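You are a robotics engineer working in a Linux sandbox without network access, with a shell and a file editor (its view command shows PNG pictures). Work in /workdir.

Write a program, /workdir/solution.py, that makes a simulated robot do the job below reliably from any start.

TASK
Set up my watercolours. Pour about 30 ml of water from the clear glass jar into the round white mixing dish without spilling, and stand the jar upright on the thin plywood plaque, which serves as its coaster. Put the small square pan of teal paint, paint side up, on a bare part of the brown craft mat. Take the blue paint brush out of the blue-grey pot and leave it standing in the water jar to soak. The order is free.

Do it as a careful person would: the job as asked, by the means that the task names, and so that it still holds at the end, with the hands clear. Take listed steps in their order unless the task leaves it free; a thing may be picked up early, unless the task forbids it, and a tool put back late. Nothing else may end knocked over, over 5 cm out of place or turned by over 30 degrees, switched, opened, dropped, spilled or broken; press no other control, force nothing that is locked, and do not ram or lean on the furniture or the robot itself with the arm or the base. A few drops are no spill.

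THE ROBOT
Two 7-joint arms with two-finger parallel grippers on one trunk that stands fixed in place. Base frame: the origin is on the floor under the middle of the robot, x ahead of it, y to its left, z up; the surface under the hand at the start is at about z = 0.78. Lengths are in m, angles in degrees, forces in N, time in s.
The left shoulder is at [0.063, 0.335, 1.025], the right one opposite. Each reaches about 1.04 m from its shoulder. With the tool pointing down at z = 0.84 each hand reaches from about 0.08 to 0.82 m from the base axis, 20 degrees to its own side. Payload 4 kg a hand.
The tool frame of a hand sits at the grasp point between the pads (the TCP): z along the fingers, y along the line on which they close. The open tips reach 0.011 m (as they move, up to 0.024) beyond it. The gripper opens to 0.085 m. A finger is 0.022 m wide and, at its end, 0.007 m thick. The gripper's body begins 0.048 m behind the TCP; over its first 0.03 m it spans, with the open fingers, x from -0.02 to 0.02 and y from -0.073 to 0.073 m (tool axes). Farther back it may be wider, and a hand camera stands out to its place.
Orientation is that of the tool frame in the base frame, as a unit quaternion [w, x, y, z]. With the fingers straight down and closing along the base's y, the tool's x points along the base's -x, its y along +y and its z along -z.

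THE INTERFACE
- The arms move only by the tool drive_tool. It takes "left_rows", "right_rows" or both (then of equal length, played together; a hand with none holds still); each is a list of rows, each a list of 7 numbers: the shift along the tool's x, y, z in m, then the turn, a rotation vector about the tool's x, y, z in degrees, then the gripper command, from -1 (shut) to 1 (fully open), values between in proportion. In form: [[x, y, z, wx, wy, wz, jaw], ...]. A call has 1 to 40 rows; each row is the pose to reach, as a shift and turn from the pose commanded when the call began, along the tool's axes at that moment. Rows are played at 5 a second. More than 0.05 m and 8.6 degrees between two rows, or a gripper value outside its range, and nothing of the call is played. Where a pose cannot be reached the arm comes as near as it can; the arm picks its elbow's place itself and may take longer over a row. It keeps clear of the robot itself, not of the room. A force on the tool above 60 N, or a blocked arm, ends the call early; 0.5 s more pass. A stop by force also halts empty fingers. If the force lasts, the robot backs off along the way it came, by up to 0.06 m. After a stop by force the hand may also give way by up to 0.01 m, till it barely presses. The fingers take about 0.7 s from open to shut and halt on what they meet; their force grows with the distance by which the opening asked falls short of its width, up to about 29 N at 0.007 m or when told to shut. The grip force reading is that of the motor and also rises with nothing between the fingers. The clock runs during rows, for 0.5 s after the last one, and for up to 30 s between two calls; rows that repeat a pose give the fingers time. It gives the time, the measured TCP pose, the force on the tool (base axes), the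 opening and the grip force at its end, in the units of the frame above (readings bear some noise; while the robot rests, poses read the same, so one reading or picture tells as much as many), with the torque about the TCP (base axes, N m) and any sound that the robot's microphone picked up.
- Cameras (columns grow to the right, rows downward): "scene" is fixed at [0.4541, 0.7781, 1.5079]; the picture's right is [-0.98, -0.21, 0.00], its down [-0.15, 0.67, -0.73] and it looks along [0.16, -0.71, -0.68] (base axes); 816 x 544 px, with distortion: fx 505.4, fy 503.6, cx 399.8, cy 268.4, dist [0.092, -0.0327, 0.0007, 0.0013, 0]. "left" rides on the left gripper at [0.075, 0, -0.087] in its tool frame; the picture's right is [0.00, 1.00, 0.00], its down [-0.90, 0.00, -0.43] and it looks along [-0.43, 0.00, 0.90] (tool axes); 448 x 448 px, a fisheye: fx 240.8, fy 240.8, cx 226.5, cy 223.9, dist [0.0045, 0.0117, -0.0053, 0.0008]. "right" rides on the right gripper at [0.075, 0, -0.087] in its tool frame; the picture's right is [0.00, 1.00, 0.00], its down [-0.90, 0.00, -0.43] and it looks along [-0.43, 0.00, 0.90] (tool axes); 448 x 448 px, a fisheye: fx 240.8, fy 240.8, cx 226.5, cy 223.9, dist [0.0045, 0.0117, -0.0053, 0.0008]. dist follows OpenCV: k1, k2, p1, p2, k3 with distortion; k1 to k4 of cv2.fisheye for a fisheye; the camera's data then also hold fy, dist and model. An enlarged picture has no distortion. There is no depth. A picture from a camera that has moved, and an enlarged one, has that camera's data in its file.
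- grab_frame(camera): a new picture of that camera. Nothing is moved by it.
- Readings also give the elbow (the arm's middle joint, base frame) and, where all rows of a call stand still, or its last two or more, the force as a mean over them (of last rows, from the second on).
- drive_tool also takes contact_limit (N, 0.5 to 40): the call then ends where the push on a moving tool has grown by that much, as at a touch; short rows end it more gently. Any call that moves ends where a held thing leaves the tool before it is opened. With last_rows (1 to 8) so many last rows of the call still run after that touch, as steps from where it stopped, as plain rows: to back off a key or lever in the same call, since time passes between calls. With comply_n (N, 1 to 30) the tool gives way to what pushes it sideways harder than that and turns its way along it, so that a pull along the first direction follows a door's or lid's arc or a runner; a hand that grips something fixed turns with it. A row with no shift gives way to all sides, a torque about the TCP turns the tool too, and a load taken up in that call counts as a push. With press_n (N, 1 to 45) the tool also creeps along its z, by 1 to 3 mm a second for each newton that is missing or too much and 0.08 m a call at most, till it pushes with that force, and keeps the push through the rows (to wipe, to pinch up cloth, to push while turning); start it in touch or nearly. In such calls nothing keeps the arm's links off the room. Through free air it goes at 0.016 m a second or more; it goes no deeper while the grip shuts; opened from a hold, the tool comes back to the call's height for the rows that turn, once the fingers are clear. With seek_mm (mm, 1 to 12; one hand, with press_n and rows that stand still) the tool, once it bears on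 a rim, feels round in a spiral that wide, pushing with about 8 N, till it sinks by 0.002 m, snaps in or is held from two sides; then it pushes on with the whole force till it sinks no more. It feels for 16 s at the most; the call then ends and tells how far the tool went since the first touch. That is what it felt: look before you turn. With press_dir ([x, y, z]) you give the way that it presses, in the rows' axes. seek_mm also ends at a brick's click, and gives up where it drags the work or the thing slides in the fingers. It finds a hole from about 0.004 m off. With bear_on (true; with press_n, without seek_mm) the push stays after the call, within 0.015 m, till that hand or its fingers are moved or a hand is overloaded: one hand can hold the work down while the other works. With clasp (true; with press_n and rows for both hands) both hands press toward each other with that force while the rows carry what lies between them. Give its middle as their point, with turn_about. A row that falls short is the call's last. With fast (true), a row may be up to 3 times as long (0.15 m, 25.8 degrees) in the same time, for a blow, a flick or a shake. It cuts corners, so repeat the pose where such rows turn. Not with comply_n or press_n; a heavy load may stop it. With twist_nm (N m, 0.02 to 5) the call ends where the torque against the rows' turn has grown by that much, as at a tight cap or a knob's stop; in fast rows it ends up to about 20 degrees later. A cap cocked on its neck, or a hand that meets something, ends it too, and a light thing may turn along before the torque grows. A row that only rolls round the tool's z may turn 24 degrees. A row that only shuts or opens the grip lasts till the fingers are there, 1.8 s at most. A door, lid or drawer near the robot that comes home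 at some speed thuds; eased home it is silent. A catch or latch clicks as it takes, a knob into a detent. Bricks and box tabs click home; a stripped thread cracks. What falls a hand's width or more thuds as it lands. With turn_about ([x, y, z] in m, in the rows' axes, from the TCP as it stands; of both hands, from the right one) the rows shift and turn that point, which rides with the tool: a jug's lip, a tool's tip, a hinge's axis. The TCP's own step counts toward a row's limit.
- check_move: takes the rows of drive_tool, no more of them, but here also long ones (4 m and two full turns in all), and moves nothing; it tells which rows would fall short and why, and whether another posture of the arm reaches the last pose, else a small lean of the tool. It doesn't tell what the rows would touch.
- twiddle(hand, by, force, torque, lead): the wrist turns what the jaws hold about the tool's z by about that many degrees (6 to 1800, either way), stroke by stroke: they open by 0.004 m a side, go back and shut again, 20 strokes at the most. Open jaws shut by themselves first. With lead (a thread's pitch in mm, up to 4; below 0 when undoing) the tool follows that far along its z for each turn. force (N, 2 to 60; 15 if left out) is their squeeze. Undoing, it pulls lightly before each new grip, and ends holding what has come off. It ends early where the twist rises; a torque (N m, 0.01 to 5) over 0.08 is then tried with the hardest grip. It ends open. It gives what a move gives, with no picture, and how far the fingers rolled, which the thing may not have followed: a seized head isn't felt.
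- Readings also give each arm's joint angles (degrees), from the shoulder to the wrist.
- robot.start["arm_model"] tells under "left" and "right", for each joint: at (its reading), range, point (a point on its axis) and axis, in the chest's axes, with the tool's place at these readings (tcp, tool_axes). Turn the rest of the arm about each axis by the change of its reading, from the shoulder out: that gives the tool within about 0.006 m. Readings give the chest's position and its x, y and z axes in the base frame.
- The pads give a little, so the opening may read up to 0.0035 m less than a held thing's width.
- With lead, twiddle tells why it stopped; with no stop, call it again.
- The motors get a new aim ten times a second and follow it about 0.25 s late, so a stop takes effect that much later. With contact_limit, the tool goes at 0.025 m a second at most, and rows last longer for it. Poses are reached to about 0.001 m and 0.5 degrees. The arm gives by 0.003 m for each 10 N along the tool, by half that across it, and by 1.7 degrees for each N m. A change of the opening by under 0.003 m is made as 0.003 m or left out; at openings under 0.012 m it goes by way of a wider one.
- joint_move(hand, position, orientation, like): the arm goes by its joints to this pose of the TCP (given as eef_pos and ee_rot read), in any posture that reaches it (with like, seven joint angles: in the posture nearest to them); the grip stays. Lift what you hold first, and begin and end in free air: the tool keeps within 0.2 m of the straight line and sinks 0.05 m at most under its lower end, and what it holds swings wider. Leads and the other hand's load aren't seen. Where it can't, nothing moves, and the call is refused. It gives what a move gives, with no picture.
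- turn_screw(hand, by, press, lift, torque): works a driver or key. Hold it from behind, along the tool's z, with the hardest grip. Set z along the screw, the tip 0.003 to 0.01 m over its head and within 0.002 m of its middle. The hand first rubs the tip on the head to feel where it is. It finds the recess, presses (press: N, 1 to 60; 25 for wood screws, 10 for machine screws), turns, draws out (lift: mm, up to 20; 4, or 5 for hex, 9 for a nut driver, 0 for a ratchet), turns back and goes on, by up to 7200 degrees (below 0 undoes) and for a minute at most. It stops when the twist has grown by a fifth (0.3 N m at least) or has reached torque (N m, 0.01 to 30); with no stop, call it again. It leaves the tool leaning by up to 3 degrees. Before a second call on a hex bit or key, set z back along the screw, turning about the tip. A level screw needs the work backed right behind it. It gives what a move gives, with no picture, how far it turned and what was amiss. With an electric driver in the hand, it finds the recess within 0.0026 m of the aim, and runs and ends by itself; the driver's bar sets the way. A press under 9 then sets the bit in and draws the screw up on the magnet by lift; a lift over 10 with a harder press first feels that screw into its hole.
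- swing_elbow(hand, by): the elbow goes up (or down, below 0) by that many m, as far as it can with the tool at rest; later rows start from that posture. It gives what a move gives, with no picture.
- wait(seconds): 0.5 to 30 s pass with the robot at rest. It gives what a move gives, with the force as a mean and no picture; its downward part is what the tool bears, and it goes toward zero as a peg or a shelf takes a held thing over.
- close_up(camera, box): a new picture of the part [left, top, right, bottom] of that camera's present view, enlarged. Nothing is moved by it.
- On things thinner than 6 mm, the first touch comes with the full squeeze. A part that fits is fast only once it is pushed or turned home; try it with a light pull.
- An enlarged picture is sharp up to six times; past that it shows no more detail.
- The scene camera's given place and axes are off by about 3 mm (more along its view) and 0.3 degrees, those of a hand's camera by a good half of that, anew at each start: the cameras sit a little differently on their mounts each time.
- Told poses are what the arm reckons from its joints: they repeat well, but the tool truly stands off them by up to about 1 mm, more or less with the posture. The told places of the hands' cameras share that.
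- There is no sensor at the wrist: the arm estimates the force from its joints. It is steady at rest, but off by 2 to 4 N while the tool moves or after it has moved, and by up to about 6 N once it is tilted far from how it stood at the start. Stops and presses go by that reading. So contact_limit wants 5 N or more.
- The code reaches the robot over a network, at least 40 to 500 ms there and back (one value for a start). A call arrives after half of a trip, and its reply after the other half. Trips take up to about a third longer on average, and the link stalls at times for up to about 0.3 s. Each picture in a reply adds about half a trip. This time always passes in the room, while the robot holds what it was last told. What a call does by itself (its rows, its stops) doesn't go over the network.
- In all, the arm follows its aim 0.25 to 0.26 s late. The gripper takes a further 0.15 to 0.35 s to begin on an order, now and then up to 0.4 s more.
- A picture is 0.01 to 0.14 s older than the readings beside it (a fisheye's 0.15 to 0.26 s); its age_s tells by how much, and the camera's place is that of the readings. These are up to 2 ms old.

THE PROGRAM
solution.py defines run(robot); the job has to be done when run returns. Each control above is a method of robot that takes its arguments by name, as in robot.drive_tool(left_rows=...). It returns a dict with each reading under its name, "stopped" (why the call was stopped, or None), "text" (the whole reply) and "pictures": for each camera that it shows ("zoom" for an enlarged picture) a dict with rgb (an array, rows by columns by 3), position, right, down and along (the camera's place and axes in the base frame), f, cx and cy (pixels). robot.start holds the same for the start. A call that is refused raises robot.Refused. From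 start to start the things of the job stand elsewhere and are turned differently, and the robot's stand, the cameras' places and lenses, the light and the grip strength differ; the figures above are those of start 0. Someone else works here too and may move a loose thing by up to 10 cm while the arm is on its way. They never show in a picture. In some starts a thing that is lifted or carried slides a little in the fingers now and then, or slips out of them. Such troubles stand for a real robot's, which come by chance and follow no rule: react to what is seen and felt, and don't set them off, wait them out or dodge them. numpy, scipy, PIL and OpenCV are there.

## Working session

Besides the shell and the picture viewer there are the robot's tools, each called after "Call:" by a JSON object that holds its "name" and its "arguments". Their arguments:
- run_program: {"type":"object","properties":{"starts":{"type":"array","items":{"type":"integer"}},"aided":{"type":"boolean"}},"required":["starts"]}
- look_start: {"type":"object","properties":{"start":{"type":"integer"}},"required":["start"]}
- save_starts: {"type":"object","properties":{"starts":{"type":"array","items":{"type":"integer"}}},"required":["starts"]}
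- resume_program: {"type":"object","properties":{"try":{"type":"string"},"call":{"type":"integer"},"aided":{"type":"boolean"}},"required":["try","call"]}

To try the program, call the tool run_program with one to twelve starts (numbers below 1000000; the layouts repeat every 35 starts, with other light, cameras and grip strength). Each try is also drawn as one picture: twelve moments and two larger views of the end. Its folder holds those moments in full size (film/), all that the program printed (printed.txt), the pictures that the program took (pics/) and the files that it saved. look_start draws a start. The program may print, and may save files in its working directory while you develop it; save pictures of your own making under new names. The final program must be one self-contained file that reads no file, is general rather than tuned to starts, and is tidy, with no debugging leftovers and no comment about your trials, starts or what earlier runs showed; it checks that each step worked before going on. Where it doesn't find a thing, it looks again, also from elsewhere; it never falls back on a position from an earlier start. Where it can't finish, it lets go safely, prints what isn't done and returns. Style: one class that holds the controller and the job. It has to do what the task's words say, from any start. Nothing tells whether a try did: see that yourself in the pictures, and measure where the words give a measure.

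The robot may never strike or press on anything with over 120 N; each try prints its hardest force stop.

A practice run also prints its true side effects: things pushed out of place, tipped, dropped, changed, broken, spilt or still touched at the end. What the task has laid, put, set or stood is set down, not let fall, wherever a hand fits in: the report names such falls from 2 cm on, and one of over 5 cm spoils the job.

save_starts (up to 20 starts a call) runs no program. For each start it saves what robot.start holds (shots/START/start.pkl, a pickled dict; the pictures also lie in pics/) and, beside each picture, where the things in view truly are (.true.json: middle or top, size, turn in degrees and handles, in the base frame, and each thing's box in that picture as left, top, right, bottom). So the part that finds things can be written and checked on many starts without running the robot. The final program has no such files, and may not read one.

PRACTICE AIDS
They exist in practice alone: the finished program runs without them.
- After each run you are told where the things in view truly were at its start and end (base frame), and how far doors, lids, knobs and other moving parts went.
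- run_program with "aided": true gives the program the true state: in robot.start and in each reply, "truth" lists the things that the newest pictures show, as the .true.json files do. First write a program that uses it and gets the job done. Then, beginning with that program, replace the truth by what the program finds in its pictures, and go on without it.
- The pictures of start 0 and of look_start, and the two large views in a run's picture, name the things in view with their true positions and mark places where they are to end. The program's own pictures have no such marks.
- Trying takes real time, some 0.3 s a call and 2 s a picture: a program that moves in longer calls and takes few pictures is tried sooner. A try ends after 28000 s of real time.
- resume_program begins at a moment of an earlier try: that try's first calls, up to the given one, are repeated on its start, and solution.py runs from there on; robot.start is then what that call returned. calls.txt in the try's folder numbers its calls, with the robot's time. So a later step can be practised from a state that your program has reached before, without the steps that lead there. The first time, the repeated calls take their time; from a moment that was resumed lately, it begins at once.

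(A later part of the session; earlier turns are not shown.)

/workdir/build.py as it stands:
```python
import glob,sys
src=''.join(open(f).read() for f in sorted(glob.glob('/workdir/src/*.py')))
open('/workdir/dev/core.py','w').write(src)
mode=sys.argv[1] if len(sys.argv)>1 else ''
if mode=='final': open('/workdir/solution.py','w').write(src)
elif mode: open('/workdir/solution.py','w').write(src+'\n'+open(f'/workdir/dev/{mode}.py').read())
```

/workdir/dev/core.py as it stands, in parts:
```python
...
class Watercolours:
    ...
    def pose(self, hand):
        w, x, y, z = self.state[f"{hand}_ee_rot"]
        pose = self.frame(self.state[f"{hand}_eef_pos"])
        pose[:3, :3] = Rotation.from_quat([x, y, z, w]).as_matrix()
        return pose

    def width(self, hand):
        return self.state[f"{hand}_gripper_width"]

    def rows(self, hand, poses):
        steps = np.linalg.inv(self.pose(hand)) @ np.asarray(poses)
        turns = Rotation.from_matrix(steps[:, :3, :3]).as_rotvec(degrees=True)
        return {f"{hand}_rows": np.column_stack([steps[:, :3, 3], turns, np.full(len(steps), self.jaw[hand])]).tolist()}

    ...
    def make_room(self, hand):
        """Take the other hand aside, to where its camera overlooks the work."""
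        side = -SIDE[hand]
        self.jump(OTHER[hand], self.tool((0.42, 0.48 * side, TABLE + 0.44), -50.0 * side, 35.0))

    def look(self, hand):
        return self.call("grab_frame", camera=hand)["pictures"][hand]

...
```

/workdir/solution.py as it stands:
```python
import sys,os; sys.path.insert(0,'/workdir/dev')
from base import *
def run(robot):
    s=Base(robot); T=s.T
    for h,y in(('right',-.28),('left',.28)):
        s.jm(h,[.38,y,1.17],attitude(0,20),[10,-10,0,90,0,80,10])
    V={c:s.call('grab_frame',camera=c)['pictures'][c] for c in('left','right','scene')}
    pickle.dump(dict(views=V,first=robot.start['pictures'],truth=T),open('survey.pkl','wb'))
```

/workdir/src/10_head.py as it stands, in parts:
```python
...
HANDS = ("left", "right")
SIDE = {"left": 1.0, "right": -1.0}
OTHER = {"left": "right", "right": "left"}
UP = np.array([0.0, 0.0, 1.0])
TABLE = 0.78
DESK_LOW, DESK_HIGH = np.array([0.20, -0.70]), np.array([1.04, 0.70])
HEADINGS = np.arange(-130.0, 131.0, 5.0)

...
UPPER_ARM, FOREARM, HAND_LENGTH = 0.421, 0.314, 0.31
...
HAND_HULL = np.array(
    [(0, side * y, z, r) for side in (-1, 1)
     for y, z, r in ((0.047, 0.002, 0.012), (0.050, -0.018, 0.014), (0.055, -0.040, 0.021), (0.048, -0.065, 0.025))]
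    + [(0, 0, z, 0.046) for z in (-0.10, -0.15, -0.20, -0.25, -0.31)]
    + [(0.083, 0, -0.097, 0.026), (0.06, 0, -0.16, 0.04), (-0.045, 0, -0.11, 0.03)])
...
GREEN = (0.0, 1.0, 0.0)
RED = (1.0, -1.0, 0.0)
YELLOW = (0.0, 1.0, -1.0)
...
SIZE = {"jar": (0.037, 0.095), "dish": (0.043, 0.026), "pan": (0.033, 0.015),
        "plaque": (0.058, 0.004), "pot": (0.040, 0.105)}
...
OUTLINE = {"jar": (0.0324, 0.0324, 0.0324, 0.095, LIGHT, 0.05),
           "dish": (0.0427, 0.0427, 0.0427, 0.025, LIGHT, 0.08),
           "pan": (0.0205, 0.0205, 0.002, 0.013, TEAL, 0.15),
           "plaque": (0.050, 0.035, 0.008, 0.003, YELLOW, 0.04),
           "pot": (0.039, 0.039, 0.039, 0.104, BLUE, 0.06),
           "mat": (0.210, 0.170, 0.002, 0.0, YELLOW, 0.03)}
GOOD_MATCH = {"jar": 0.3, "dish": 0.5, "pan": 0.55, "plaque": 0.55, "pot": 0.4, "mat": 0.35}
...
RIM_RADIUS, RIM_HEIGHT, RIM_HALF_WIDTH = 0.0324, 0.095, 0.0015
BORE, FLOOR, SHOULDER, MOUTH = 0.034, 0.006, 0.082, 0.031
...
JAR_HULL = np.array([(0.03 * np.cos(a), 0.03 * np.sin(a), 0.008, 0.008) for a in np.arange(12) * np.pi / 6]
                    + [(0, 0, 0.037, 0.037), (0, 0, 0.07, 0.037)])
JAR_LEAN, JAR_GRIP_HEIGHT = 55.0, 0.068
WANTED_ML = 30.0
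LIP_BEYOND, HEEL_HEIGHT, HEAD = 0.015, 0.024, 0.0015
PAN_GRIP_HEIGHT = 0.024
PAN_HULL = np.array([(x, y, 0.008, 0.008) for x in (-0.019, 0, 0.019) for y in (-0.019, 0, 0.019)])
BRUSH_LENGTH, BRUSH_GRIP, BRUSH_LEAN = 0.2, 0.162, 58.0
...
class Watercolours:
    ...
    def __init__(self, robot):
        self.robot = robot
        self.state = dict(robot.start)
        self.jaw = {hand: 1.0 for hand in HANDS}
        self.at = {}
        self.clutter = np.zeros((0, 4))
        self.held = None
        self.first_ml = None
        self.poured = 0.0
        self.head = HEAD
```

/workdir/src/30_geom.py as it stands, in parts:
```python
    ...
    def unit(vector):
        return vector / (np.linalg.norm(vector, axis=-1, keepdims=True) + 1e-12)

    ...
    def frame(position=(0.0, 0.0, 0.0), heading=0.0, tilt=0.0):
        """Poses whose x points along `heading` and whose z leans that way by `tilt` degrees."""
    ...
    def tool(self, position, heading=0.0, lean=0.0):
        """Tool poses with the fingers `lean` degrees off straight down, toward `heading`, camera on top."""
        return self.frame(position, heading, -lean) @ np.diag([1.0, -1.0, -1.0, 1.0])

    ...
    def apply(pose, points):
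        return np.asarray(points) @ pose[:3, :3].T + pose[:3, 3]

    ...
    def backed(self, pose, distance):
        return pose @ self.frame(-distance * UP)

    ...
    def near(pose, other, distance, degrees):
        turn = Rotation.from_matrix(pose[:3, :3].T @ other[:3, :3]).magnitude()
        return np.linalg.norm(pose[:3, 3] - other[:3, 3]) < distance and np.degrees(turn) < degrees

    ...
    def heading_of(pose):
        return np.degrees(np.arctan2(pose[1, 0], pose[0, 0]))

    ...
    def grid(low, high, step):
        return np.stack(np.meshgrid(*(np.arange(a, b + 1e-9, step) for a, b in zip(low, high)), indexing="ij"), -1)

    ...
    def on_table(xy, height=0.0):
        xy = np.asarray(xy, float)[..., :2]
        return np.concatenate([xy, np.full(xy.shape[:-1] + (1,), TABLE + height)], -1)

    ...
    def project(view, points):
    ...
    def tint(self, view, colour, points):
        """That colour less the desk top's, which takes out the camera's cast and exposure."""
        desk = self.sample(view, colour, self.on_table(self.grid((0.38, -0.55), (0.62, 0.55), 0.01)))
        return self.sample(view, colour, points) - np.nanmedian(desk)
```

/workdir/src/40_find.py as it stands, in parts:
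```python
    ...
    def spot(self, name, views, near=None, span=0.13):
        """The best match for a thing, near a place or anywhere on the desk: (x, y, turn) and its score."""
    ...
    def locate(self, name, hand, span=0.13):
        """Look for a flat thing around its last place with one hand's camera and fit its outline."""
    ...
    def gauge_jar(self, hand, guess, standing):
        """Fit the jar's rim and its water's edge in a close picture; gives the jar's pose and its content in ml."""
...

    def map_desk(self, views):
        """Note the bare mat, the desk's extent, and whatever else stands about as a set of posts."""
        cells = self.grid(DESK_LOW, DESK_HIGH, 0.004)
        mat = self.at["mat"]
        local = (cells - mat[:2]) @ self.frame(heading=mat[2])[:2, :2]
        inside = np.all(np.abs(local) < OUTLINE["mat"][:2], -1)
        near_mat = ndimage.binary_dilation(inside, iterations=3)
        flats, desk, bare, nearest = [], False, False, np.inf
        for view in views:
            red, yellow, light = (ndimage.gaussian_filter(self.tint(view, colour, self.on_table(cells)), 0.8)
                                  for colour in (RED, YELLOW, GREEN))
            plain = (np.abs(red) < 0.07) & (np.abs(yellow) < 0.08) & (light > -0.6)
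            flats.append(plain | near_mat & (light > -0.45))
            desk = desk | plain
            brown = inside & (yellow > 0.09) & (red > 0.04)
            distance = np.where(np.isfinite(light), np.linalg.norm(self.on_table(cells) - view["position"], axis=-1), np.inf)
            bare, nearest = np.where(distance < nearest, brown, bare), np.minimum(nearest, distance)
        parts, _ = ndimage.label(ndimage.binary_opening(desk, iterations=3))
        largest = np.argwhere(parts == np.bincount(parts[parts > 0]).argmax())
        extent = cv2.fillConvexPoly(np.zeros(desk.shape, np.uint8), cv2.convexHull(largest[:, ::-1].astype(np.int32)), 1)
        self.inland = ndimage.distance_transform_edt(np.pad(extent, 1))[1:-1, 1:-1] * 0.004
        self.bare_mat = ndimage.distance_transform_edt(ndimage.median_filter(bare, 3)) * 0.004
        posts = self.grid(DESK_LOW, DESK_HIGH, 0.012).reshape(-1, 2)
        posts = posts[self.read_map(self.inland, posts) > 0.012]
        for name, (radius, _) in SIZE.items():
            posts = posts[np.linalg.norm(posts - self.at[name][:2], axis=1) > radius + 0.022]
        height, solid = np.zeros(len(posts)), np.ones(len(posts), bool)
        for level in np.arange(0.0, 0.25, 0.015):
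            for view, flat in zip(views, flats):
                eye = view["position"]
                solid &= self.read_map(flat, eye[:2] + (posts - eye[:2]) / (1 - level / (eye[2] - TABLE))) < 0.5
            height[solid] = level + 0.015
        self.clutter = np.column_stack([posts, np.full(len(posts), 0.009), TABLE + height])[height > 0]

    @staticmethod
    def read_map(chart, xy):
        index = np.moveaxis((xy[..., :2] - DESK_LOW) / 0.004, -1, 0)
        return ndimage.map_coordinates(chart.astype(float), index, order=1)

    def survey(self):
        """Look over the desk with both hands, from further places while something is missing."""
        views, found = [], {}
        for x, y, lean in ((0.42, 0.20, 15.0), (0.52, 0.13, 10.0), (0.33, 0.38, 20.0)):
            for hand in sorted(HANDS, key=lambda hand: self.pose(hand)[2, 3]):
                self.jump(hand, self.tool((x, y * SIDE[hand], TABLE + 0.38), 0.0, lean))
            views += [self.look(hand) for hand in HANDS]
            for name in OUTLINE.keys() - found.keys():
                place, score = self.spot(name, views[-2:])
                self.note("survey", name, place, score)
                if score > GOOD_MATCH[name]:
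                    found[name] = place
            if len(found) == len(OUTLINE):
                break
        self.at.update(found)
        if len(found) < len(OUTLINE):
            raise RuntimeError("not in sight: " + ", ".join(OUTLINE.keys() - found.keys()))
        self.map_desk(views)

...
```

View /tmp/m.jpg

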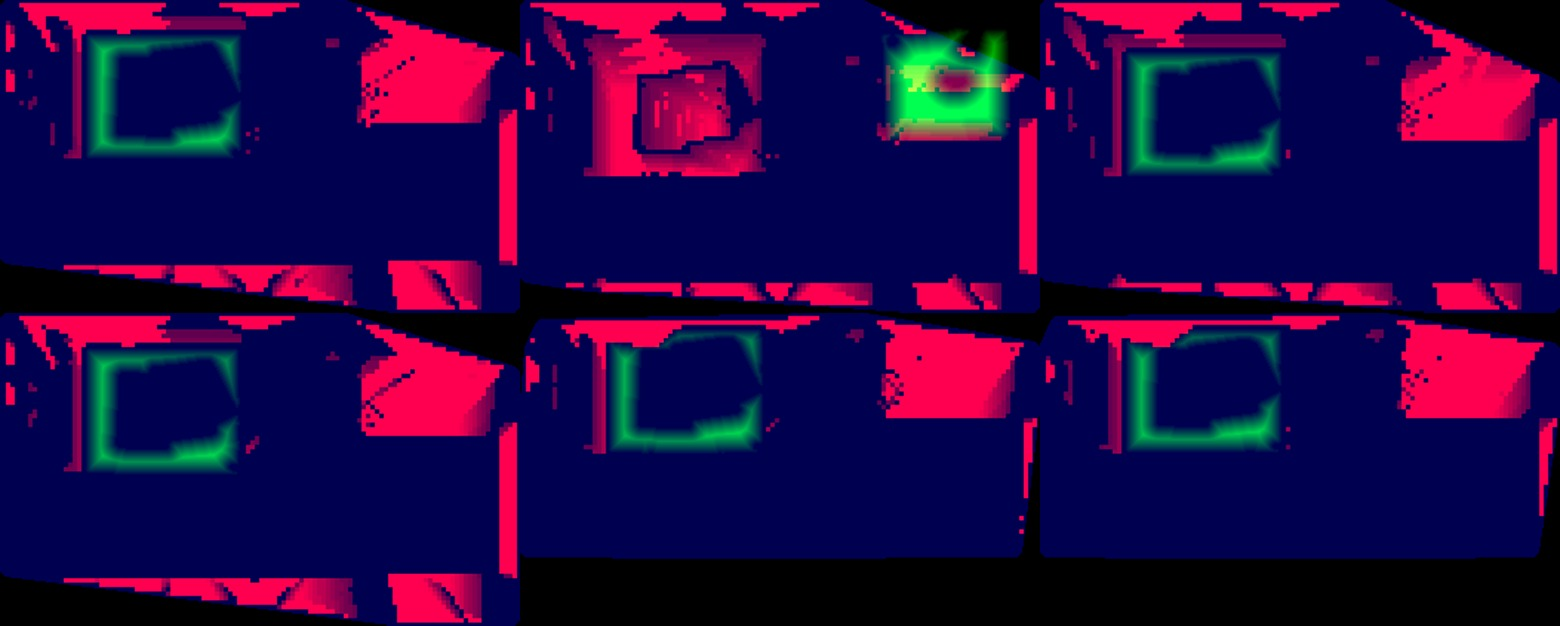

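```bash
cd /workdir; python3 - <<'E'
import re
s=open('src/40_find.py').read()
a=s.index('    def map_desk'); b=s.index('    def survey')
s=s[:a]+'''    def map_desk(self, views):
        """Chart the bare mat, the distance from the desk's edge, and the room left by other things that stand about."""
        cells = self.grid(DESK_LOW, DESK_HIGH, CHART_STEP)
        mat = self.at["mat"]
        outside_mat = np.max(np.abs((cells - mat[:2]) @ self.frame(heading=mat[2])[:2, :2]) - OUTLINE["mat"][:2], -1)
        known = np.any([np.linalg.norm(cells - self.at[name][:2], axis=-1) < radius + 0.022
                        for name, (radius, _) in SIZE.items()], 0)
        flats, bare, nearest = [], False, np.inf
        for view in views:
            red, yellow, light = (ndimage.gaussian_filter(self.tint(view, colour, self.on_table(cells)), 0.8)
                                  for colour in (RED, YELLOW, GREEN))
            plain = (np.abs(red) < 0.07) & (np.abs(yellow) < 0.08) & (light > -0.6)
            flats.append(ndimage.binary_erosion(plain | (outside_mat < 0.02) & (light > -0.45), iterations=2, border_value=1))
            brown = (outside_mat < -0.005) & (yellow > 0.09) & (red > 0.04)
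            distance = np.where(np.isfinite(light), np.linalg.norm(self.on_table(cells) - view["position"], axis=-1), np.inf)
            bare, nearest = np.where(distance < nearest, brown, bare), np.minimum(nearest, distance)
        self.bare_mat = ndimage.distance_transform_edt(ndimage.median_filter(bare, 3)) * CHART_STEP
        covered = ~np.any(flats, 0) & ~known
        parts, _ = ndimage.label(covered[:int(0.25 / CHART_STEP)])
        floor = np.zeros_like(covered)
        floor[:len(parts)] = np.isin(parts, parts[:8]) & (parts > 0)
        self.inland = ndimage.distance_transform_edt(~floor) * CHART_STEP
        posts, solid, layers = cells[::3, ::3], (covered & (self.inland > 0.01))[::3, ::3], []
        for level in np.arange(0.0, 0.42, 3 * CHART_STEP):
            for view, flat in zip(views, flats):
                eye = view["position"]
                behind = eye[:2] + (posts - eye[:2]) / max(1 - level / (eye[2] - TABLE), 0.1)
                solid = solid & (self.read_chart(flat, behind) < 0.5) & (level < TALLEST)
            layers.append(solid)
        self.room = ndimage.distance_transform_edt(~np.dstack(layers)) * 3 * CHART_STEP - 0.008

    @staticmethod
    def read_chart(chart, xy):
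        index = np.moveaxis((xy[..., :2] - DESK_LOW) / CHART_STEP, -1, 0)
        return ndimage.map_coordinates(chart.astype(float), index, order=1)

'''+s[b:]
open('src/40_find.py','w').write(s)
s=open('src/10_head.py').read()
s=s.replace('(0.210, 0.170,','(0.230, 0.190,').replace('HEADINGS =','CHART_STEP, TALLEST = 0.004, 0.25\nHEADINGS =').replace('        self.clutter = np.zeros((0, 4))\n','        self.bare_mat = self.inland = self.room = None\n        self.brush = None\n')
open('src/10_head.py','w').write(s)
E
cat > src/50_plan.py <<'E'
    # ---- planning ----

    def strain(self, hand, poses):
        """How awkward tool poses are for an arm: far, cramped, or with the wrist bent or twisted much."""
        def excess(value, scale):
            return (np.maximum(value, 0) / scale) ** 2

        shoulder = np.add(self.state["chest position"], [0.06, 0.33 * SIDE[hand], 0.0])
        fingers = poses[..., :3, 2]
        wrist = poses[..., :3, 3] - HAND_LENGTH * fingers
        distance = np.linalg.norm(wrist - shoulder, axis=-1)
        out = self.unit(wrist - shoulder)
        across = self.unit(np.cross(UP, out))
        cosine = np.clip((distance ** 2 + FOREARM ** 2 - UPPER_ARM ** 2) / (2 * distance * FOREARM), -1, 1)[..., None]
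        forearm = out * cosine - np.cross(out, across) * np.sqrt(1 - cosine ** 2)
        bend = np.degrees(np.arccos(np.clip((forearm * fingers).sum(-1), -1, 1)))
        twist = np.degrees(np.arccos(np.clip(-(across * poses[..., :3, 1]).sum(-1), -1, 1)))
        return (excess(distance - 0.64, 0.04) + excess(0.42 - distance, 0.07) + excess(bend - 80, 20)
                + excess(twist - 30, 55) + excess(0.22 - wrist[..., 0], 0.06))

    def crowding(self, poses, hull, ignore=()):
        """How near a hull of spheres comes to anything on the desk; large where it would touch."""
        centres = np.swapaxes(poses[..., :3, :3] @ hull[:, :3].T + poses[..., :3, 3:], -1, -2)
        index = np.moveaxis((centres - self.on_table(DESK_LOW)) / (3 * CHART_STEP), -1, 0)
        gap = ndimage.map_coordinates(self.room, index, order=1, mode="nearest")
        for name, (radius, height) in SIZE.items():
            if name not in ignore:
                aside = np.linalg.norm(centres[..., :2] - self.at[name][:2], axis=-1) - radius
                above = centres[..., 2] - TABLE - height
                gap = np.minimum(gap, np.hypot(np.maximum(aside, 0), np.maximum(above, 0)))
        if self.brush is not None and "brush" not in ignore:
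            local = (centres - self.brush[:3, 3]) @ self.brush[:3, :3]
            local[..., 2] -= np.clip(local[..., 2], 0, BRUSH_LENGTH)
            gap = np.minimum(gap, np.linalg.norm(local, axis=-1) - 0.01)
        gap = (gap - hull[:, 3]).min(-1)
        return 3 * (np.maximum(0.02 - gap, 0) / 0.02) ** 2 + 30 * np.clip((0.004 - gap) / 0.004, 0, 1)

    def hull(self, held=None, spheres=None):
        """The hand's spheres, with those of what it holds."""
        if held is None:
            return HAND_HULL
        return np.vstack([HAND_HULL, np.column_stack([self.apply(held, spheres[:, :3]), spheres[:, 3]])])

    def way(self, hand, goal, hull, ignore, rises):
        """The best bowed and raised way to a pose: its three legs (up, across, down) and how crowded it is."""
        start = self.pose(hand)
        share = np.linspace(0, 1, 21)[:, None]
        turn = Rotation.from_matrix(start[:3, :3].T @ goal[:3, :3]).as_rotvec()
        bows = self.grid((-0.18, -0.18), (0.18, 0.18), 0.03).reshape(-1, 2)
        lowest = min(start[2, 3], goal[2, 3])
        ways = np.tile(start, (len(rises), len(bows), len(share), 1, 1))
        ways[..., :3, :3] = start[:3, :3] @ Rotation.from_rotvec(share * turn).as_matrix()
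        ways[..., :2, 3] += share * (goal - start)[:2, 3] + 4 * share * (1 - share) * bows[:, None]
        for raised, rise in zip(ways, rises):
            raised[..., 2, 3] = np.linspace(max(start[2, 3], lowest + rise), max(goal[2, 3], lowest + rise), len(share))
        crowd = self.crowding(ways, hull, ignore)
        cost = (2 * crowd.mean(-1) + 0.3 * crowd.max(-1) + self.strain(hand, ways).mean(-1)
                + 4 * np.linalg.norm(bows, axis=1) + np.arange(len(rises))[:, None] * 0.7)
        if self.held is not None:
            cost += 100 * np.maximum(0.045 - self.read_chart(self.inland, ways[..., :3, 3]), 0).mean(-1)
        best = np.unravel_index(cost.argmin(), cost.shape)
        return [ways[best][:1], ways[best][1:], goal[None]], crowd[best].max()

    def option_costs(self, hand, options, hull=HAND_HULL, ignore=()):
        """The cost of each option, an option being the key poses of one way to do a step."""
        return self.strain(hand, options).max(-1) + self.crowding(options, hull, ignore).max(-1)

    def choose(self, hand, options, costs, hull=HAND_HULL, ignore=(), rises=(0.0, 0.08, 0.16, 0.24)):
        """The cheapest option that the arm can do from here, and a clear way to its first pose."""
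        start = self.pose(hand)
        turns = Rotation.from_matrix(start[:3, :3].T @ options[:, 0, :3, :3]).magnitude()
        costs = costs + 0.5 * turns + 20 * (turns > 2.8)
        for _ in range(10):
            best = costs.argmin()
            if costs[best] > 28:
                break
            legs, crowd = self.way(hand, options[best, 0], hull, ignore, rises)
            ok = crowd < 25 and self.can_reach(hand, [legs[0][0], *legs[1][3::4], *options[best]])
            self.note("choose", hand, best, costs[best], crowd, ok)
            if ok:
                return best, legs
            similar = [self.near(option[0], options[best, 0], 0.05, 12.0) for option in options]
            costs = np.where(similar, np.inf, costs)
        self.unable[hand] += 1
        raise RuntimeError(f"no clear way for the {hand} hand")

    def best_hand(self, cost_for):
        """The hand that suits a step best, unless it has just proved unable."""
        return min(HANDS, key=lambda hand: cost_for(hand) + 15 * self.unable[hand])

E
cat > src/60_job.py <<'E'
    # ---- the paint pan ----

    def pan_grasps(self):
        headings = (self.at["pan"][2] + np.arange(0, 360, 90) + 180) % 360 - 180
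        grasps = self.tool(self.on_table(self.at["pan"], PAN_GRIP_HEIGHT), headings)
        return np.stack([self.raised(grasps, 0.11), grasps], 1)

    def pan_places(self):
        """Poses that put the pan on bare mat, and a cost that favours much bare mat around it."""
        spots = self.grid(DESK_LOW, DESK_HIGH, 0.008).reshape(-1, 2)
        room = self.read_chart(self.bare_mat, spots)
        if room.max() < 0.034:
            raise RuntimeError("no bare part of the mat is large enough")
        roomy = room > min(room.max() - 0.006, 0.05)
        spots, room = np.repeat(spots[roomy], 4, 0), np.repeat(room[roomy], 4)
        headings = self.at["mat"][2] + 90.0 * np.arange(len(spots))
        places = self.tool(self.on_table(spots, PAN_GRIP_HEIGHT), headings)
        return np.stack([self.raised(places, 0.016), places], 1), 150 * (room.max() - room)

    def place_pan(self):
        places, cramped = self.pan_places()
        hand = self.best_hand(lambda hand: self.option_costs(hand, self.pan_grasps(), ignore=["pan"]).min()
                              + self.option_costs(hand, places, ignore=["pan"]).min())
        self.make_room(hand)
        for _ in range(4):
            grasps = self.pan_grasps()
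            best, legs = self.choose(hand, grasps, self.option_costs(hand, grasps, ignore=["pan"]))
            self.glide(hand, *legs)
            if self.locate("pan", hand) > 0.015:
                continue
            grasp = min(self.pan_grasps()[:, 1], key=lambda pose: np.abs(pose - grasps[best, 1]).sum())
            self.glide(hand, self.raised(grasp, 0.04))
            if self.locate("pan", hand) < 0.008:
                break
        else:
            raise RuntimeError("the pan doesn't stay in one place")
        self.glide(hand, grasp, step=0.005, contact_limit=12)
        self.held = hand, "pan", np.linalg.inv(self.tool(PAN_GRIP_HEIGHT * UP))
        if not 0.044 < self.grip(hand, -1.0) < 0.054:
            raise RuntimeError("the fingers didn't close on the pan")
        self.glide(hand, self.raised(grasp, 0.016), step=0.01)
        self.refresh(hand)
        hull = self.hull(self.held[2], PAN_HULL)
        best, legs = self.choose(hand, places, self.option_costs(hand, places, hull, ["pan"]) + cramped,
                                 hull, ["pan"], (0.0, 0.012, 0.03, 0.06))
        self.glide(hand, *legs, step=0.03)
        if self.width(hand) < 0.044:
            raise RuntimeError("the pan slipped out")
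        self.lower(hand, places[best, 1])
        self.release(hand, 0.6)
        self.at["pan"] = np.r_[places[best, 1, :2, 3], self.heading_of(places[best, 1])]

    def release(self, hand, jaw=1.0):
        """Open the fingers and draw them straight back."""
        self.grip(hand, jaw)
        self.held = None
        self.glide(hand, self.backed(self.pose(hand), 0.075), step=0.02)
        self.jaw[hand] = 1.0

    def refresh(self, hand):
        """With a thing in one hand, see with both whether someone has moved any of the others."""
        views = [self.look(each) for each in HANDS]
        for name in SIZE.keys() - {self.held[1]}:
            places = [self.spot(name, [view], self.at[name]) for view in views]
            place, score = max(places, key=lambda found: found[1])
            self.note("refresh", name, place, score)
            if score > GOOD_MATCH[name] + 0.1 and np.linalg.norm(place[:2] - self.at[name][:2]) > 0.012:
                self.at[name] = place

    # ---- the jar ----

    def jar_grip(self):
        """The tool's pose in the jar's frame, as it is meant to be."""
        return self.backed(self.tool(JAR_GRIP_HEIGHT * UP, 0.0, JAR_LEAN), 0.002)

    def jar_grasps(self, place, height=0.0):
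        """For each heading: where the hand looks at a jar standing at a place, and where it grips it."""
        grasps = self.frame(self.on_table(place, height), HEADINGS) @ self.jar_grip()
        return np.stack([self.raised(self.backed(grasps, 0.1), 0.025), grasps], 1)

    def pouring(self, heading, tilt):
        """The jar's pose at a tilt: it tips over its heel beside the dish till the lip is past the dish's middle,
        since a slow stream runs a little way back along the glass before it falls."""
        t, radius = np.radians(tilt), SIZE["jar"][0]
        lip_ahead = RIM_HEIGHT * np.sin(t) - (radius - RIM_RADIUS) * np.cos(t)
        heel = np.minimum(-SIZE["dish"][0] - 0.017, LIP_BEYOND - lip_ahead)
        foot = np.stack([heel - radius * np.cos(t), 0 * t, HEEL_HEIGHT + radius * np.sin(t)], -1)
        return self.frame(self.on_table(self.at["dish"]), heading) @ self.frame(foot, 0.0, tilt)

    def pour_options(self, grip):
        return self.pouring(HEADINGS[:, None], np.array([0.0, 25.0, 50.0, 76.0])) @ grip

    def tilt_that_keeps(self, content):
        """The tilt at which that many ml stay in the jar."""
        tilts = np.arange(25.0, 90.0, 0.25)
        t = np.radians(tilts)[:, None]
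        height = np.arange(FLOOR, RIM_HEIGHT, 0.0005) + 0.00025
        radius = np.interp(height, [SHOULDER, RIM_HEIGHT], [BORE, MOUTH])
        dry = np.clip((MOUTH - ((RIM_HEIGHT - height) * np.cos(t) + self.head) / np.sin(t)) / radius, -1, 1)
        kept = (radius ** 2 * (np.arccos(dry) - dry * np.sqrt(1 - dry ** 2))).sum(1) * 0.0005 * 1e6
        return np.interp(content, kept[::-1], tilts[::-1])

    def take_jar(self, hand, onward):
        """Find the jar from close by, grip it and lift it a little; gives its content."""
        for _ in range(4):
            grasps = self.jar_grasps(self.at["jar"])
            costs = self.option_costs(hand, grasps, ignore=["jar"]) + onward
            best, legs = self.choose(hand, grasps, costs)
            self.glide(hand, *legs)
            place, score = self.spot("jar", [self.look(hand)], self.at["jar"])
            self.note("near", "jar", place, score)
            if score < GOOD_MATCH["jar"]:
                raise RuntimeError("the jar is not where it was")
            moved, self.at["jar"] = np.linalg.norm(place[:2] - self.at["jar"][:2]), place
            if moved < 0.02:
                break
        else:
            raise RuntimeError("the jar doesn't stay in one place")
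        for distance in (0.06, 0.0):
            jar, content = self.gauge_jar(hand, self.frame(self.on_table(self.at["jar"]), HEADINGS[best]), True)
            self.at["jar"] = np.r_[jar[:2, 3], 0.0]
            grasp = self.jar_grasps(self.at["jar"])[best, 1]
            self.glide(hand, self.backed(grasp, distance), **({"step": 0.015} if distance else {"step": 0.005, "contact_limit": 12}))
        self.held = hand, "jar", np.linalg.inv(self.jar_grip())
        if not 0.069 < self.grip(hand, -1.0) < 0.077:
            raise RuntimeError("the fingers didn't close on the jar")
        self.glide(hand, self.raised(grasp, 0.018), step=0.006)
        return self.check_jar(hand)

    def check_jar(self, hand):
        """See how the upright jar sits in the fingers now; gives its content."""
        if self.width(hand) < 0.066:
            raise RuntimeError("the jar slipped out")
        jar, content = self.gauge_jar(hand, self.pose(hand) @ self.held[2], False)
        self.held = hand, "jar", np.linalg.inv(self.pose(hand)) @ jar
        return content

    def carry_jar(self, hand, options, onward=0.0):
        """Carry the jar low and upright to the best of some options; tells which."""
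        hull = self.hull(self.held[2], JAR_HULL)
        costs = self.option_costs(hand, options, hull, ["jar", "dish", "plaque"]) + onward
        costs += self.crowding(options[:, 0], hull, ["jar", "plaque"])
        best, legs = self.choose(hand, options, costs, hull, ["jar"], (0.0, 0.012, 0.03, 0.06))
        self.glide(hand, *legs, step=0.022, turn=5.0)
        return best

    def pour(self, hand, content, onward):
        """Pour in rounds, reading the level in the upright jar after each, till enough has gone into the dish."""
        if self.first_ml is None:
            self.first_ml = content
        for _ in range(4):
            self.refresh(hand)
            heading = HEADINGS[self.carry_jar(hand, self.pour_options(np.linalg.inv(self.held[2])), onward)]
            self.check_jar(hand)
            if self.locate("dish", hand) < 0.015:
                break
        else:
            raise RuntimeError("the dish doesn't stay in one place")
        for _ in range(PARAM["rounds"]):
            grip = np.linalg.inv(self.held[2])
            full, aim = self.tilt_that_keeps(content), self.tilt_that_keeps(self.first_ml - WANTED_ML)
            ready = full - 7.0
            self.glide(hand, self.pouring(heading, np.linspace(0, ready, 16)) @ grip, step=0.012, turn=3.0)
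            self.note("ready", hand, full, aim)
            self.glide(hand, self.pouring(heading, np.linspace(ready, aim, 6)) @ grip, turn=PARAM["turn"])
            self.note("aim", hand, full, aim)
            self.call("wait", seconds=PARAM["hold"])
            self.note("held", hand, full, aim)
            self.glide(hand, self.pouring(heading, np.linspace(aim, ready, 6)) @ grip, turn=PARAM["back"])
            self.call("wait", seconds=1.5)
            self.glide(hand, self.pouring(heading, np.linspace(ready, 0, 16)) @ grip, step=0.012, turn=3.0)
            self.call("wait", seconds=2.0)
            content = self.check_jar(hand)
            self.poured = self.first_ml - content
            self.note("poured", hand, self.poured)
            if self.poured > WANTED_ML - 4:
                return

    def stand_options(self, place, height):
        """For each heading: the jar just above a place, standing there, and the hand drawn back from it."""
        stands = self.frame(self.on_table(place, height), HEADINGS) @ np.linalg.inv(self.held[2])
        return np.stack([self.raised(stands, 0.018), stands, self.backed(stands, 0.075)], 1)

    def stand_jar(self, hand):
        top = SIZE["plaque"][1]
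        for _ in range(4):
            self.refresh(hand)
            best = self.carry_jar(hand, self.stand_options(self.at["plaque"], top))
            self.check_jar(hand)
            self.note("over", hand)
            break
        stand = self.stand_options(self.at["plaque"], top)[best]
        self.glide(hand, stand[0], step=0.01)
        self.lower(hand, stand[1])
        self.release(hand)
        self.at["jar"] = self.at["plaque"].copy()

    def handle_jar(self):
        """Pour if that is still to do, then stand the jar on the plaque."""
        def stages(hand):
            """The least cost of what follows the grasp and the pour, for each heading they might have."""
            swing = np.abs(HEADINGS[:, None] - HEADINGS) / 110
            stand = self.option_costs(hand, self.jar_grasps(self.at["plaque"]), ignore=["jar", "plaque"])
            after_pour = (swing + np.minimum(stand, 8 + stand / 100)).min(1)
            if not to_pour:
                return (swing + stand).min(1), None
            pour = self.option_costs(hand, self.pour_options(self.jar_grip()), ignore=["jar", "dish"])
            return (swing + pour + after_pour).min(1), after_pour

        to_pour = self.poured < WANTED_ML - 4
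        hand = self.best_hand(lambda hand: np.min(
            self.option_costs(hand, self.jar_grasps(self.at["jar"]), ignore=["jar"]) + stages(hand)[0]))
        after_grasp, after_pour = stages(hand)
        self.make_room(hand)
        content = self.take_jar(hand, after_grasp - after_grasp.min())
        if to_pour:
            self.pour(hand, content, after_pour - after_pour.min())
        self.stand_jar(hand)

E
sed -i 's/^        self.held = None$/        self.held = None\n        self.unable = {hand: 0 for hand in HANDS}/' src/10_head.py
cat > dev/spy.py <<'E'
import pickle,time
np.set_printoptions(precision=4,suppress=True,linewidth=200)
NAMES={'jar':'water jar','dish':'mixing dish','pan':'paint pan','plaque':'plywood plaque','pot':'brush pot','mat':'craft mat','brush':'paint brush'}
class Spy(Watercolours):
    def __init__(s,robot):
        s.T={}; s.n=0; s.log=open('log.txt','w'); s.t0=time.time(); super().__init__(robot); s.truth(robot.start)
    def p(s,*a): print(f"[{s.n} t={s.state['t']:.0f} r={time.time()-s.t0:.0f}]",*a,file=s.log,flush=True)
    def truth(s,r):
        for t in r.get('truth',[]):
            if 'centre' in t or t['name']=='craft mat': s.T[t['name']]=t
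    def call(s,control,**kw):
        r=super().call(control,**kw); s.n+=1; s.truth(r)
        if r.get('stopped'): s.p('STOP',control,r['stopped'])
        for k in r:
            if 'sound' in k or 'heard' in k: s.p('SOUND',k,r[k])
        for c,v in r.get('pictures',{}).items():
            pickle.dump(dict(view=v,truth=s.T,at=s.at,held=s.held,cam=kw.get('camera'),state={k:v for k,v in s.state.items() if k not in('pictures','truth','arm_model','text')}),open(f'v{s.n:03d}_{kw.get("camera")}_{c}.pkl','wb'))
        return r
    def can_reach(s,hand,poses):
        reply=s.robot.check_move(**s.rows(hand,poses)); s.n+=1
        ok="fall short" not in reply["text"]
        if not ok: s.p('  cm',reply['text'][:230])
        return ok
    def glide(s,hand,*a,**k):
        try: super().glide(hand,*a,**k)
        finally: s.p('  at',hand,s.pose(hand)[:3,3],round(s.heading_of(s.pose(hand))),s.state[hand+'_joint angles'],'F',s.state[hand+'_force'],s.width(hand))
    def lower(s,hand,goal):
        super().lower(hand,goal); s.p('  lowered',round((s.pose(hand)[2,3]-goal[2,3])*1000,1),'F',s.state[hand+'_force'])
    def scene(s,P,rad):
        c=s.robot.start['pictures']['scene']; u,v=s.project(c,P); h=rad/np.linalg.norm(P-c['position'])*c['f']
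        return s.call('close_up',camera='scene',box=[max(u-h,0),max(v-h,0),min(u+h,816),min(v+h,544)])['pictures']['zoom']
    def note(s,kind,*a):
        if kind in('survey','locate','refresh','near'):
            T=s.T.get(NAMES[a[0]]); e=np.round((a[1][:2]-T.get('centre',T.get('top'))[:2])*1000,1) if T else a[1]
            s.p(kind,a[0],e,*np.round(a[2:],2))
        elif kind=='gauge':
            T=s.T.get('water jar'); c=s.apply(a[1],[0,0,.0475])
            s.p(kind,a[0],np.round((c-T['centre'])*1000,1) if T else c,'tilt',round(np.degrees(np.arccos(a[1][2,2])),1),T and T['tilt'],'ml',round(a[2],1),a[3].round(2))
        else: s.p(kind,*[np.round(x,3) if isinstance(x,(float,np.floating,np.ndarray)) else x for x in a])
E
cat > dev/pour1.py <<'E'
PARAM=dict(rounds=1,turn=2.0,hold=3.0,back=3.0)
exec(open('/workdir/dev/spy.py').read())
class Dev(Spy):
    def note(s,kind,*a):
        super().note(kind,*a)
        if kind in('aim','held','poured'): s.scene(s.on_table(s.at['dish'],.035),.085)
        if kind=='over': s.look(a[0]); s.look(OTHER[a[0]])
def run(robot):
    s=Dev(robot); s.survey(); s.place_pan(); s.survey(); s.handle_jar(); s.survey(); s.p('end')
E
python3 build.py pour1
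```

```text
(no output)
```

Call:
{"name": "run_program", "arguments": {"starts": [0], "aided": true}}

```text
start 0: the program crashed; ended at 108 s after 45 calls; force stops 0; side effects: paint dish was pushed out of place; water jar is still touched; picture: runs/007_start0/film.png
truly, at the start (base frame, m): water jar middle [0.625, -0.042, 0.827], turned -100.0 degrees; mixing dish middle [0.575, 0.078, 0.793], turned -8.0 degrees; front plaque face top [0.556, -0.366, 0.784], turned 142.0 degrees; paint pan middle [0.581, 0.253, 0.787], turned 125.0 degrees; craft mat top [0.85, 0.28, 0.78], turned -90.0 degrees; paint brush middle [0.743, -0.184, 0.88], turned -90.0 degrees; water jar top [0.625, -0.042, 0.786], turned -100.0 degrees; plywood plaque middle [0.556, -0.366, 0.782], turned 139.0 degrees; brush pot middle [0.743, -0.158, 0.832], turned -90.0 degrees
truly, at the end (base frame, m): water jar middle [0.679, 0.143, 0.85], turned -139.0 degrees; mixing dish middle [0.628, 0.214, 0.793], turned -16.0 degrees; front plaque face top [0.556, -0.366, 0.784], turned 142.0 degrees; paint pan middle [0.728, 0.452, 0.788], turned 90.0 degrees; craft mat top [0.85, 0.28, 0.78], turned -90.0 degrees; paint brush middle [0.743, -0.184, 0.88], turned -90.0 degrees; water jar top [0.679, 0.143, 0.808], turned -139.0 degrees; ink bottle cap middle [0.718, 0.021, 0.829], turned -140.0 degrees; ink bottle middle [0.718, 0.021, 0.806], turned -140.0 degrees; marker middle [0.813, 0.029, 0.787], turned -73.0 degrees; dictionary page middle [0.857, 0.202, 0.781], its own corners [[0.747, 0.265, 0.781], [0.768, 0.111, 0.783], [0.967, 0.14, 0.783], [0.947, 0.292, 0.781]], 100% lying open; cream card panel middle [0.871, 0.139, 0.781], its own corners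 [[0.774, 0.152, 0.781], [0.825, 0.053, 0.781], [0.969, 0.127, 0.781], [0.918, 0.226, 0.781]], 100% lying open; marker cap middle [0.87, 0.047, 0.787], turned -73.0 degrees; white journal card middle [0.831, 0.309, 0.781], its own corners [[0.732, 0.383, 0.781], [0.726, 0.244, 0.781], [0.929, 0.235, 0.781], [0.935, 0.374, 0.781]], 100% lying open; brush pot middle [0.743, -0.158, 0.832], turned -90.0 degrees; bear picture card middle [0.955, -0.085, 0.781], its own corners [[0.914, -0.046, 0.782], [0.907, -0.115, 0.781], [0.996, -0.125, 0.781], [1.003, -0.055, 0.782]], 100% lying open
truly, parts that move: embossing folder turns from 0 (shut) to 97 (open) degrees: -0 at the start, -0 to -0 on the way, -0 at the end; press carriage slides from 0 (shut) to 265 (open) mm: -0 at the start, -0 to -0 on the way, -0 at the end
Traceback (most recent call last):
  File "solution.py", line 788, in run
    s=Dev(robot); s.survey(); s.place_pan(); s.survey(); s.handle_jar(); s.survey(); s.p('end')
                                                         ~~~~~~~~~~~~^^
  File "solution.py", line 776, in handle_jar
    self.pour(hand, content, after_pour - after_pour.min())
    ~~~~~~~~~^^^^^^^^^^^^^^^^^^^^^^^^^^^^^^^^^^^^^^^^^^^^^^
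  File "solution.py", line 714, in pour
    if self.locate("dish", hand) < 0.015:
       ~~~~~~~~~~~^^^^^^^^^^^^^^
  File "solution.py", line 374, in locate
    raise RuntimeError(f"the {name} is not where it was")
RuntimeError: the dish is not where it was
```

```bash
cd /workdir; cat $(ls -d runs/* | tail -1)/log.txt
```

```text
[4 t=19 r=15] survey jar [1. 2.] 0.78
[4 t=19 r=15] survey mat [4. 4.] 0.47
[4 t=19 r=16] survey dish [-1.  4.] 0.94
[4 t=19 r=17] survey pan [-1.  3.] 0.9
[4 t=19 r=17] survey pot [1. 4.] 0.7
[4 t=19 r=20] survey plaque [0. 2.] 0.84
[6 t=30 r=27] choose left 0 0.405 0.0 True
[7 t=35 r=30]   at left [0.5808 0.255  0.9141] 36 [10.4, 35.6, 4.1, 81.5, -2.8, 62.8, -41.7] F [0.0, -0.2, 0.6] 0.0851
[8 t=35 r=48] locate pan [-1.2  0.7] 0.93 0.86
[9 t=37 r=50]   at left [0.5795 0.254  0.8434] 36 [10.5, 40.7, 4.0, 86.6, -3.5, 52.7, -41.7] F [1.4, -1.4, 1.6] 0.0851
[10 t=37 r=51] locate pan [-1.4  1.3] 0.94 0.81
[11 t=40 r=53]   at left [0.5803 0.2537 0.8045] 36 [10.4, 44.2, 3.8, 88.3, -3.7, 47.6, -41.1] F [0.9, 0.0, -1.6] 0.0851
[13 t=44 r=57]   at left [0.5796 0.2535 0.8198] 36 [11.1, 42.8, 4.4, 87.6, -3.4, 49.8, -42.0] F [-0.3, -1.1, -2.7] 0.0501
[15 t=44 r=58] refresh jar [-1.  4.] 0.66
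[15 t=44 r=58] refresh dish [-3.  4.] 0.88
[15 t=44 r=59] refresh pot [3. 4.] 0.71
[15 t=44 r=59] refresh plaque [0. 2.] 0.89
[16 t=44 r=60] choose left 23 1.702 0.0 True
[17 t=50 r=65]   at left [0.7286 0.4514 0.8199] 0 [-12.0, 63.8, -4.6, 41.4, 3.9, 75.0, 9.2] F [1.2, -1.7, -0.9] 0.0501
[18 t=52 r=67]   at left [0.7286 0.4523 0.8126] 0 [-11.8, 63.8, -4.3, 42.7, 4.1, 73.3, 8.6] F [0.7, -0.3, 3.6] 0.0501
[19 t=54 r=69] STOP drive_tool stopped in row 7 (left hand): the force on the tool changed by as much as was asked; the commanded pose now lies on the row's line, as far along as the tool got
[20 t=56 r=71] STOP drive_tool stopped in row 7 (left hand): the force on the tool changed by as much as was asked; the commanded pose now lies on the row's line, as far along as the tool got
[21 t=58 r=73] STOP drive_tool stopped in row 7 (left hand): the force on the tool changed by as much as was asked; the commanded pose now lies on the row's line, as far along as the tool got
[21 t=58 r=73]   lowered 8.2 F [0.2, -1.2, 0.1]
[23 t=62 r=76]   at left [0.728  0.4525 0.8871] 0 [-11.7, 60.7, -4.3, 35.8, 3.7, 83.6, 9.3] F [2.2, -2.0, -0.4] 0.068
[28 t=73 r=86] survey jar [-1.  2.] 0.77
[28 t=73 r=87] survey mat [4. 4.] 0.47
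[28 t=73 r=87] survey dish [-1.  4.] 0.93
[28 t=73 r=88] survey pan [-2.  4.] 0.91
[28 t=73 r=88] survey pot [-1.  4.] 0.71
[28 t=73 r=91] survey plaque [0. 2.] 0.85
[30 t=84 r=98] choose left 14 0.846 0.0 True
[31 t=89 r=102]   at left [0.5818 0.0321 0.9315] -60 [-26.7, 51.4, -60.3, 112.3, -7.0, -3.6, 62.2] F [2.0, 1.3, -1.5] 0.0848
[32 t=89 r=103] near jar [3. 0.] 0.83
[33 t=89 r=104] gauge True [1.3 1.4 1.5] tilt 0.0 0 ml 139.7 [1.  0.9]
[34 t=92 r=105]   at left [0.6008 0.0037 0.8839] -60 [-20.1, 58.1, -56.0, 108.9, -5.1, -8.3, 63.1] F [2.8, 1.0, -1.4] 0.0848
[35 t=92 r=106] gauge True [1.5 1.3 1.6] tilt 0.0 0 ml 139.5 [1.   0.88]
[36 t=96 r=109]   at left [ 0.6262 -0.0397  0.8493] -61 [-12.2, 63.1, -52.2, 102.1, -4.6, -10.2, 63.1] F [1.4, 2.0, -0.6] 0.0848
[38 t=100 r=113]   at left [ 0.6258 -0.0398  0.8666] -60 [-12.1, 60.6, -52.2, 102.2, -5.6, -8.9, 62.0] F [2.4, 0.6, -3.0] 0.0739
[39 t=100 r=114] gauge False [1.1 0.7 2.1] tilt 0.1 0 ml 139.2 [1.   0.76]
[41 t=100 r=116] refresh dish [ 89. -30.] 0.8
[41 t=100 r=116] refresh pan [0. 8.] 0.58
[41 t=100 r=116] refresh pot [3. 4.] 0.72
[41 t=100 r=117] refresh plaque [0. 0.] 0.88
[42 t=100 r=118] choose left 6 4.782 0.528 True
[43 t=107 r=124]   at left [0.6789 0.1454 0.8723] -100 [-24.0, 80.2, -66.3, 48.8, 10.3, 75.4, 93.0] F [-1.4, 0.5, -3.8] 0.0739
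[44 t=107 r=127] gauge False [2.4 0.1 1.6] tilt 0.6 0 ml 136.4 [1.   0.74]
[45 t=107 r=128] locate dish [ 58.3 -72.3] 0.53 0.36
```

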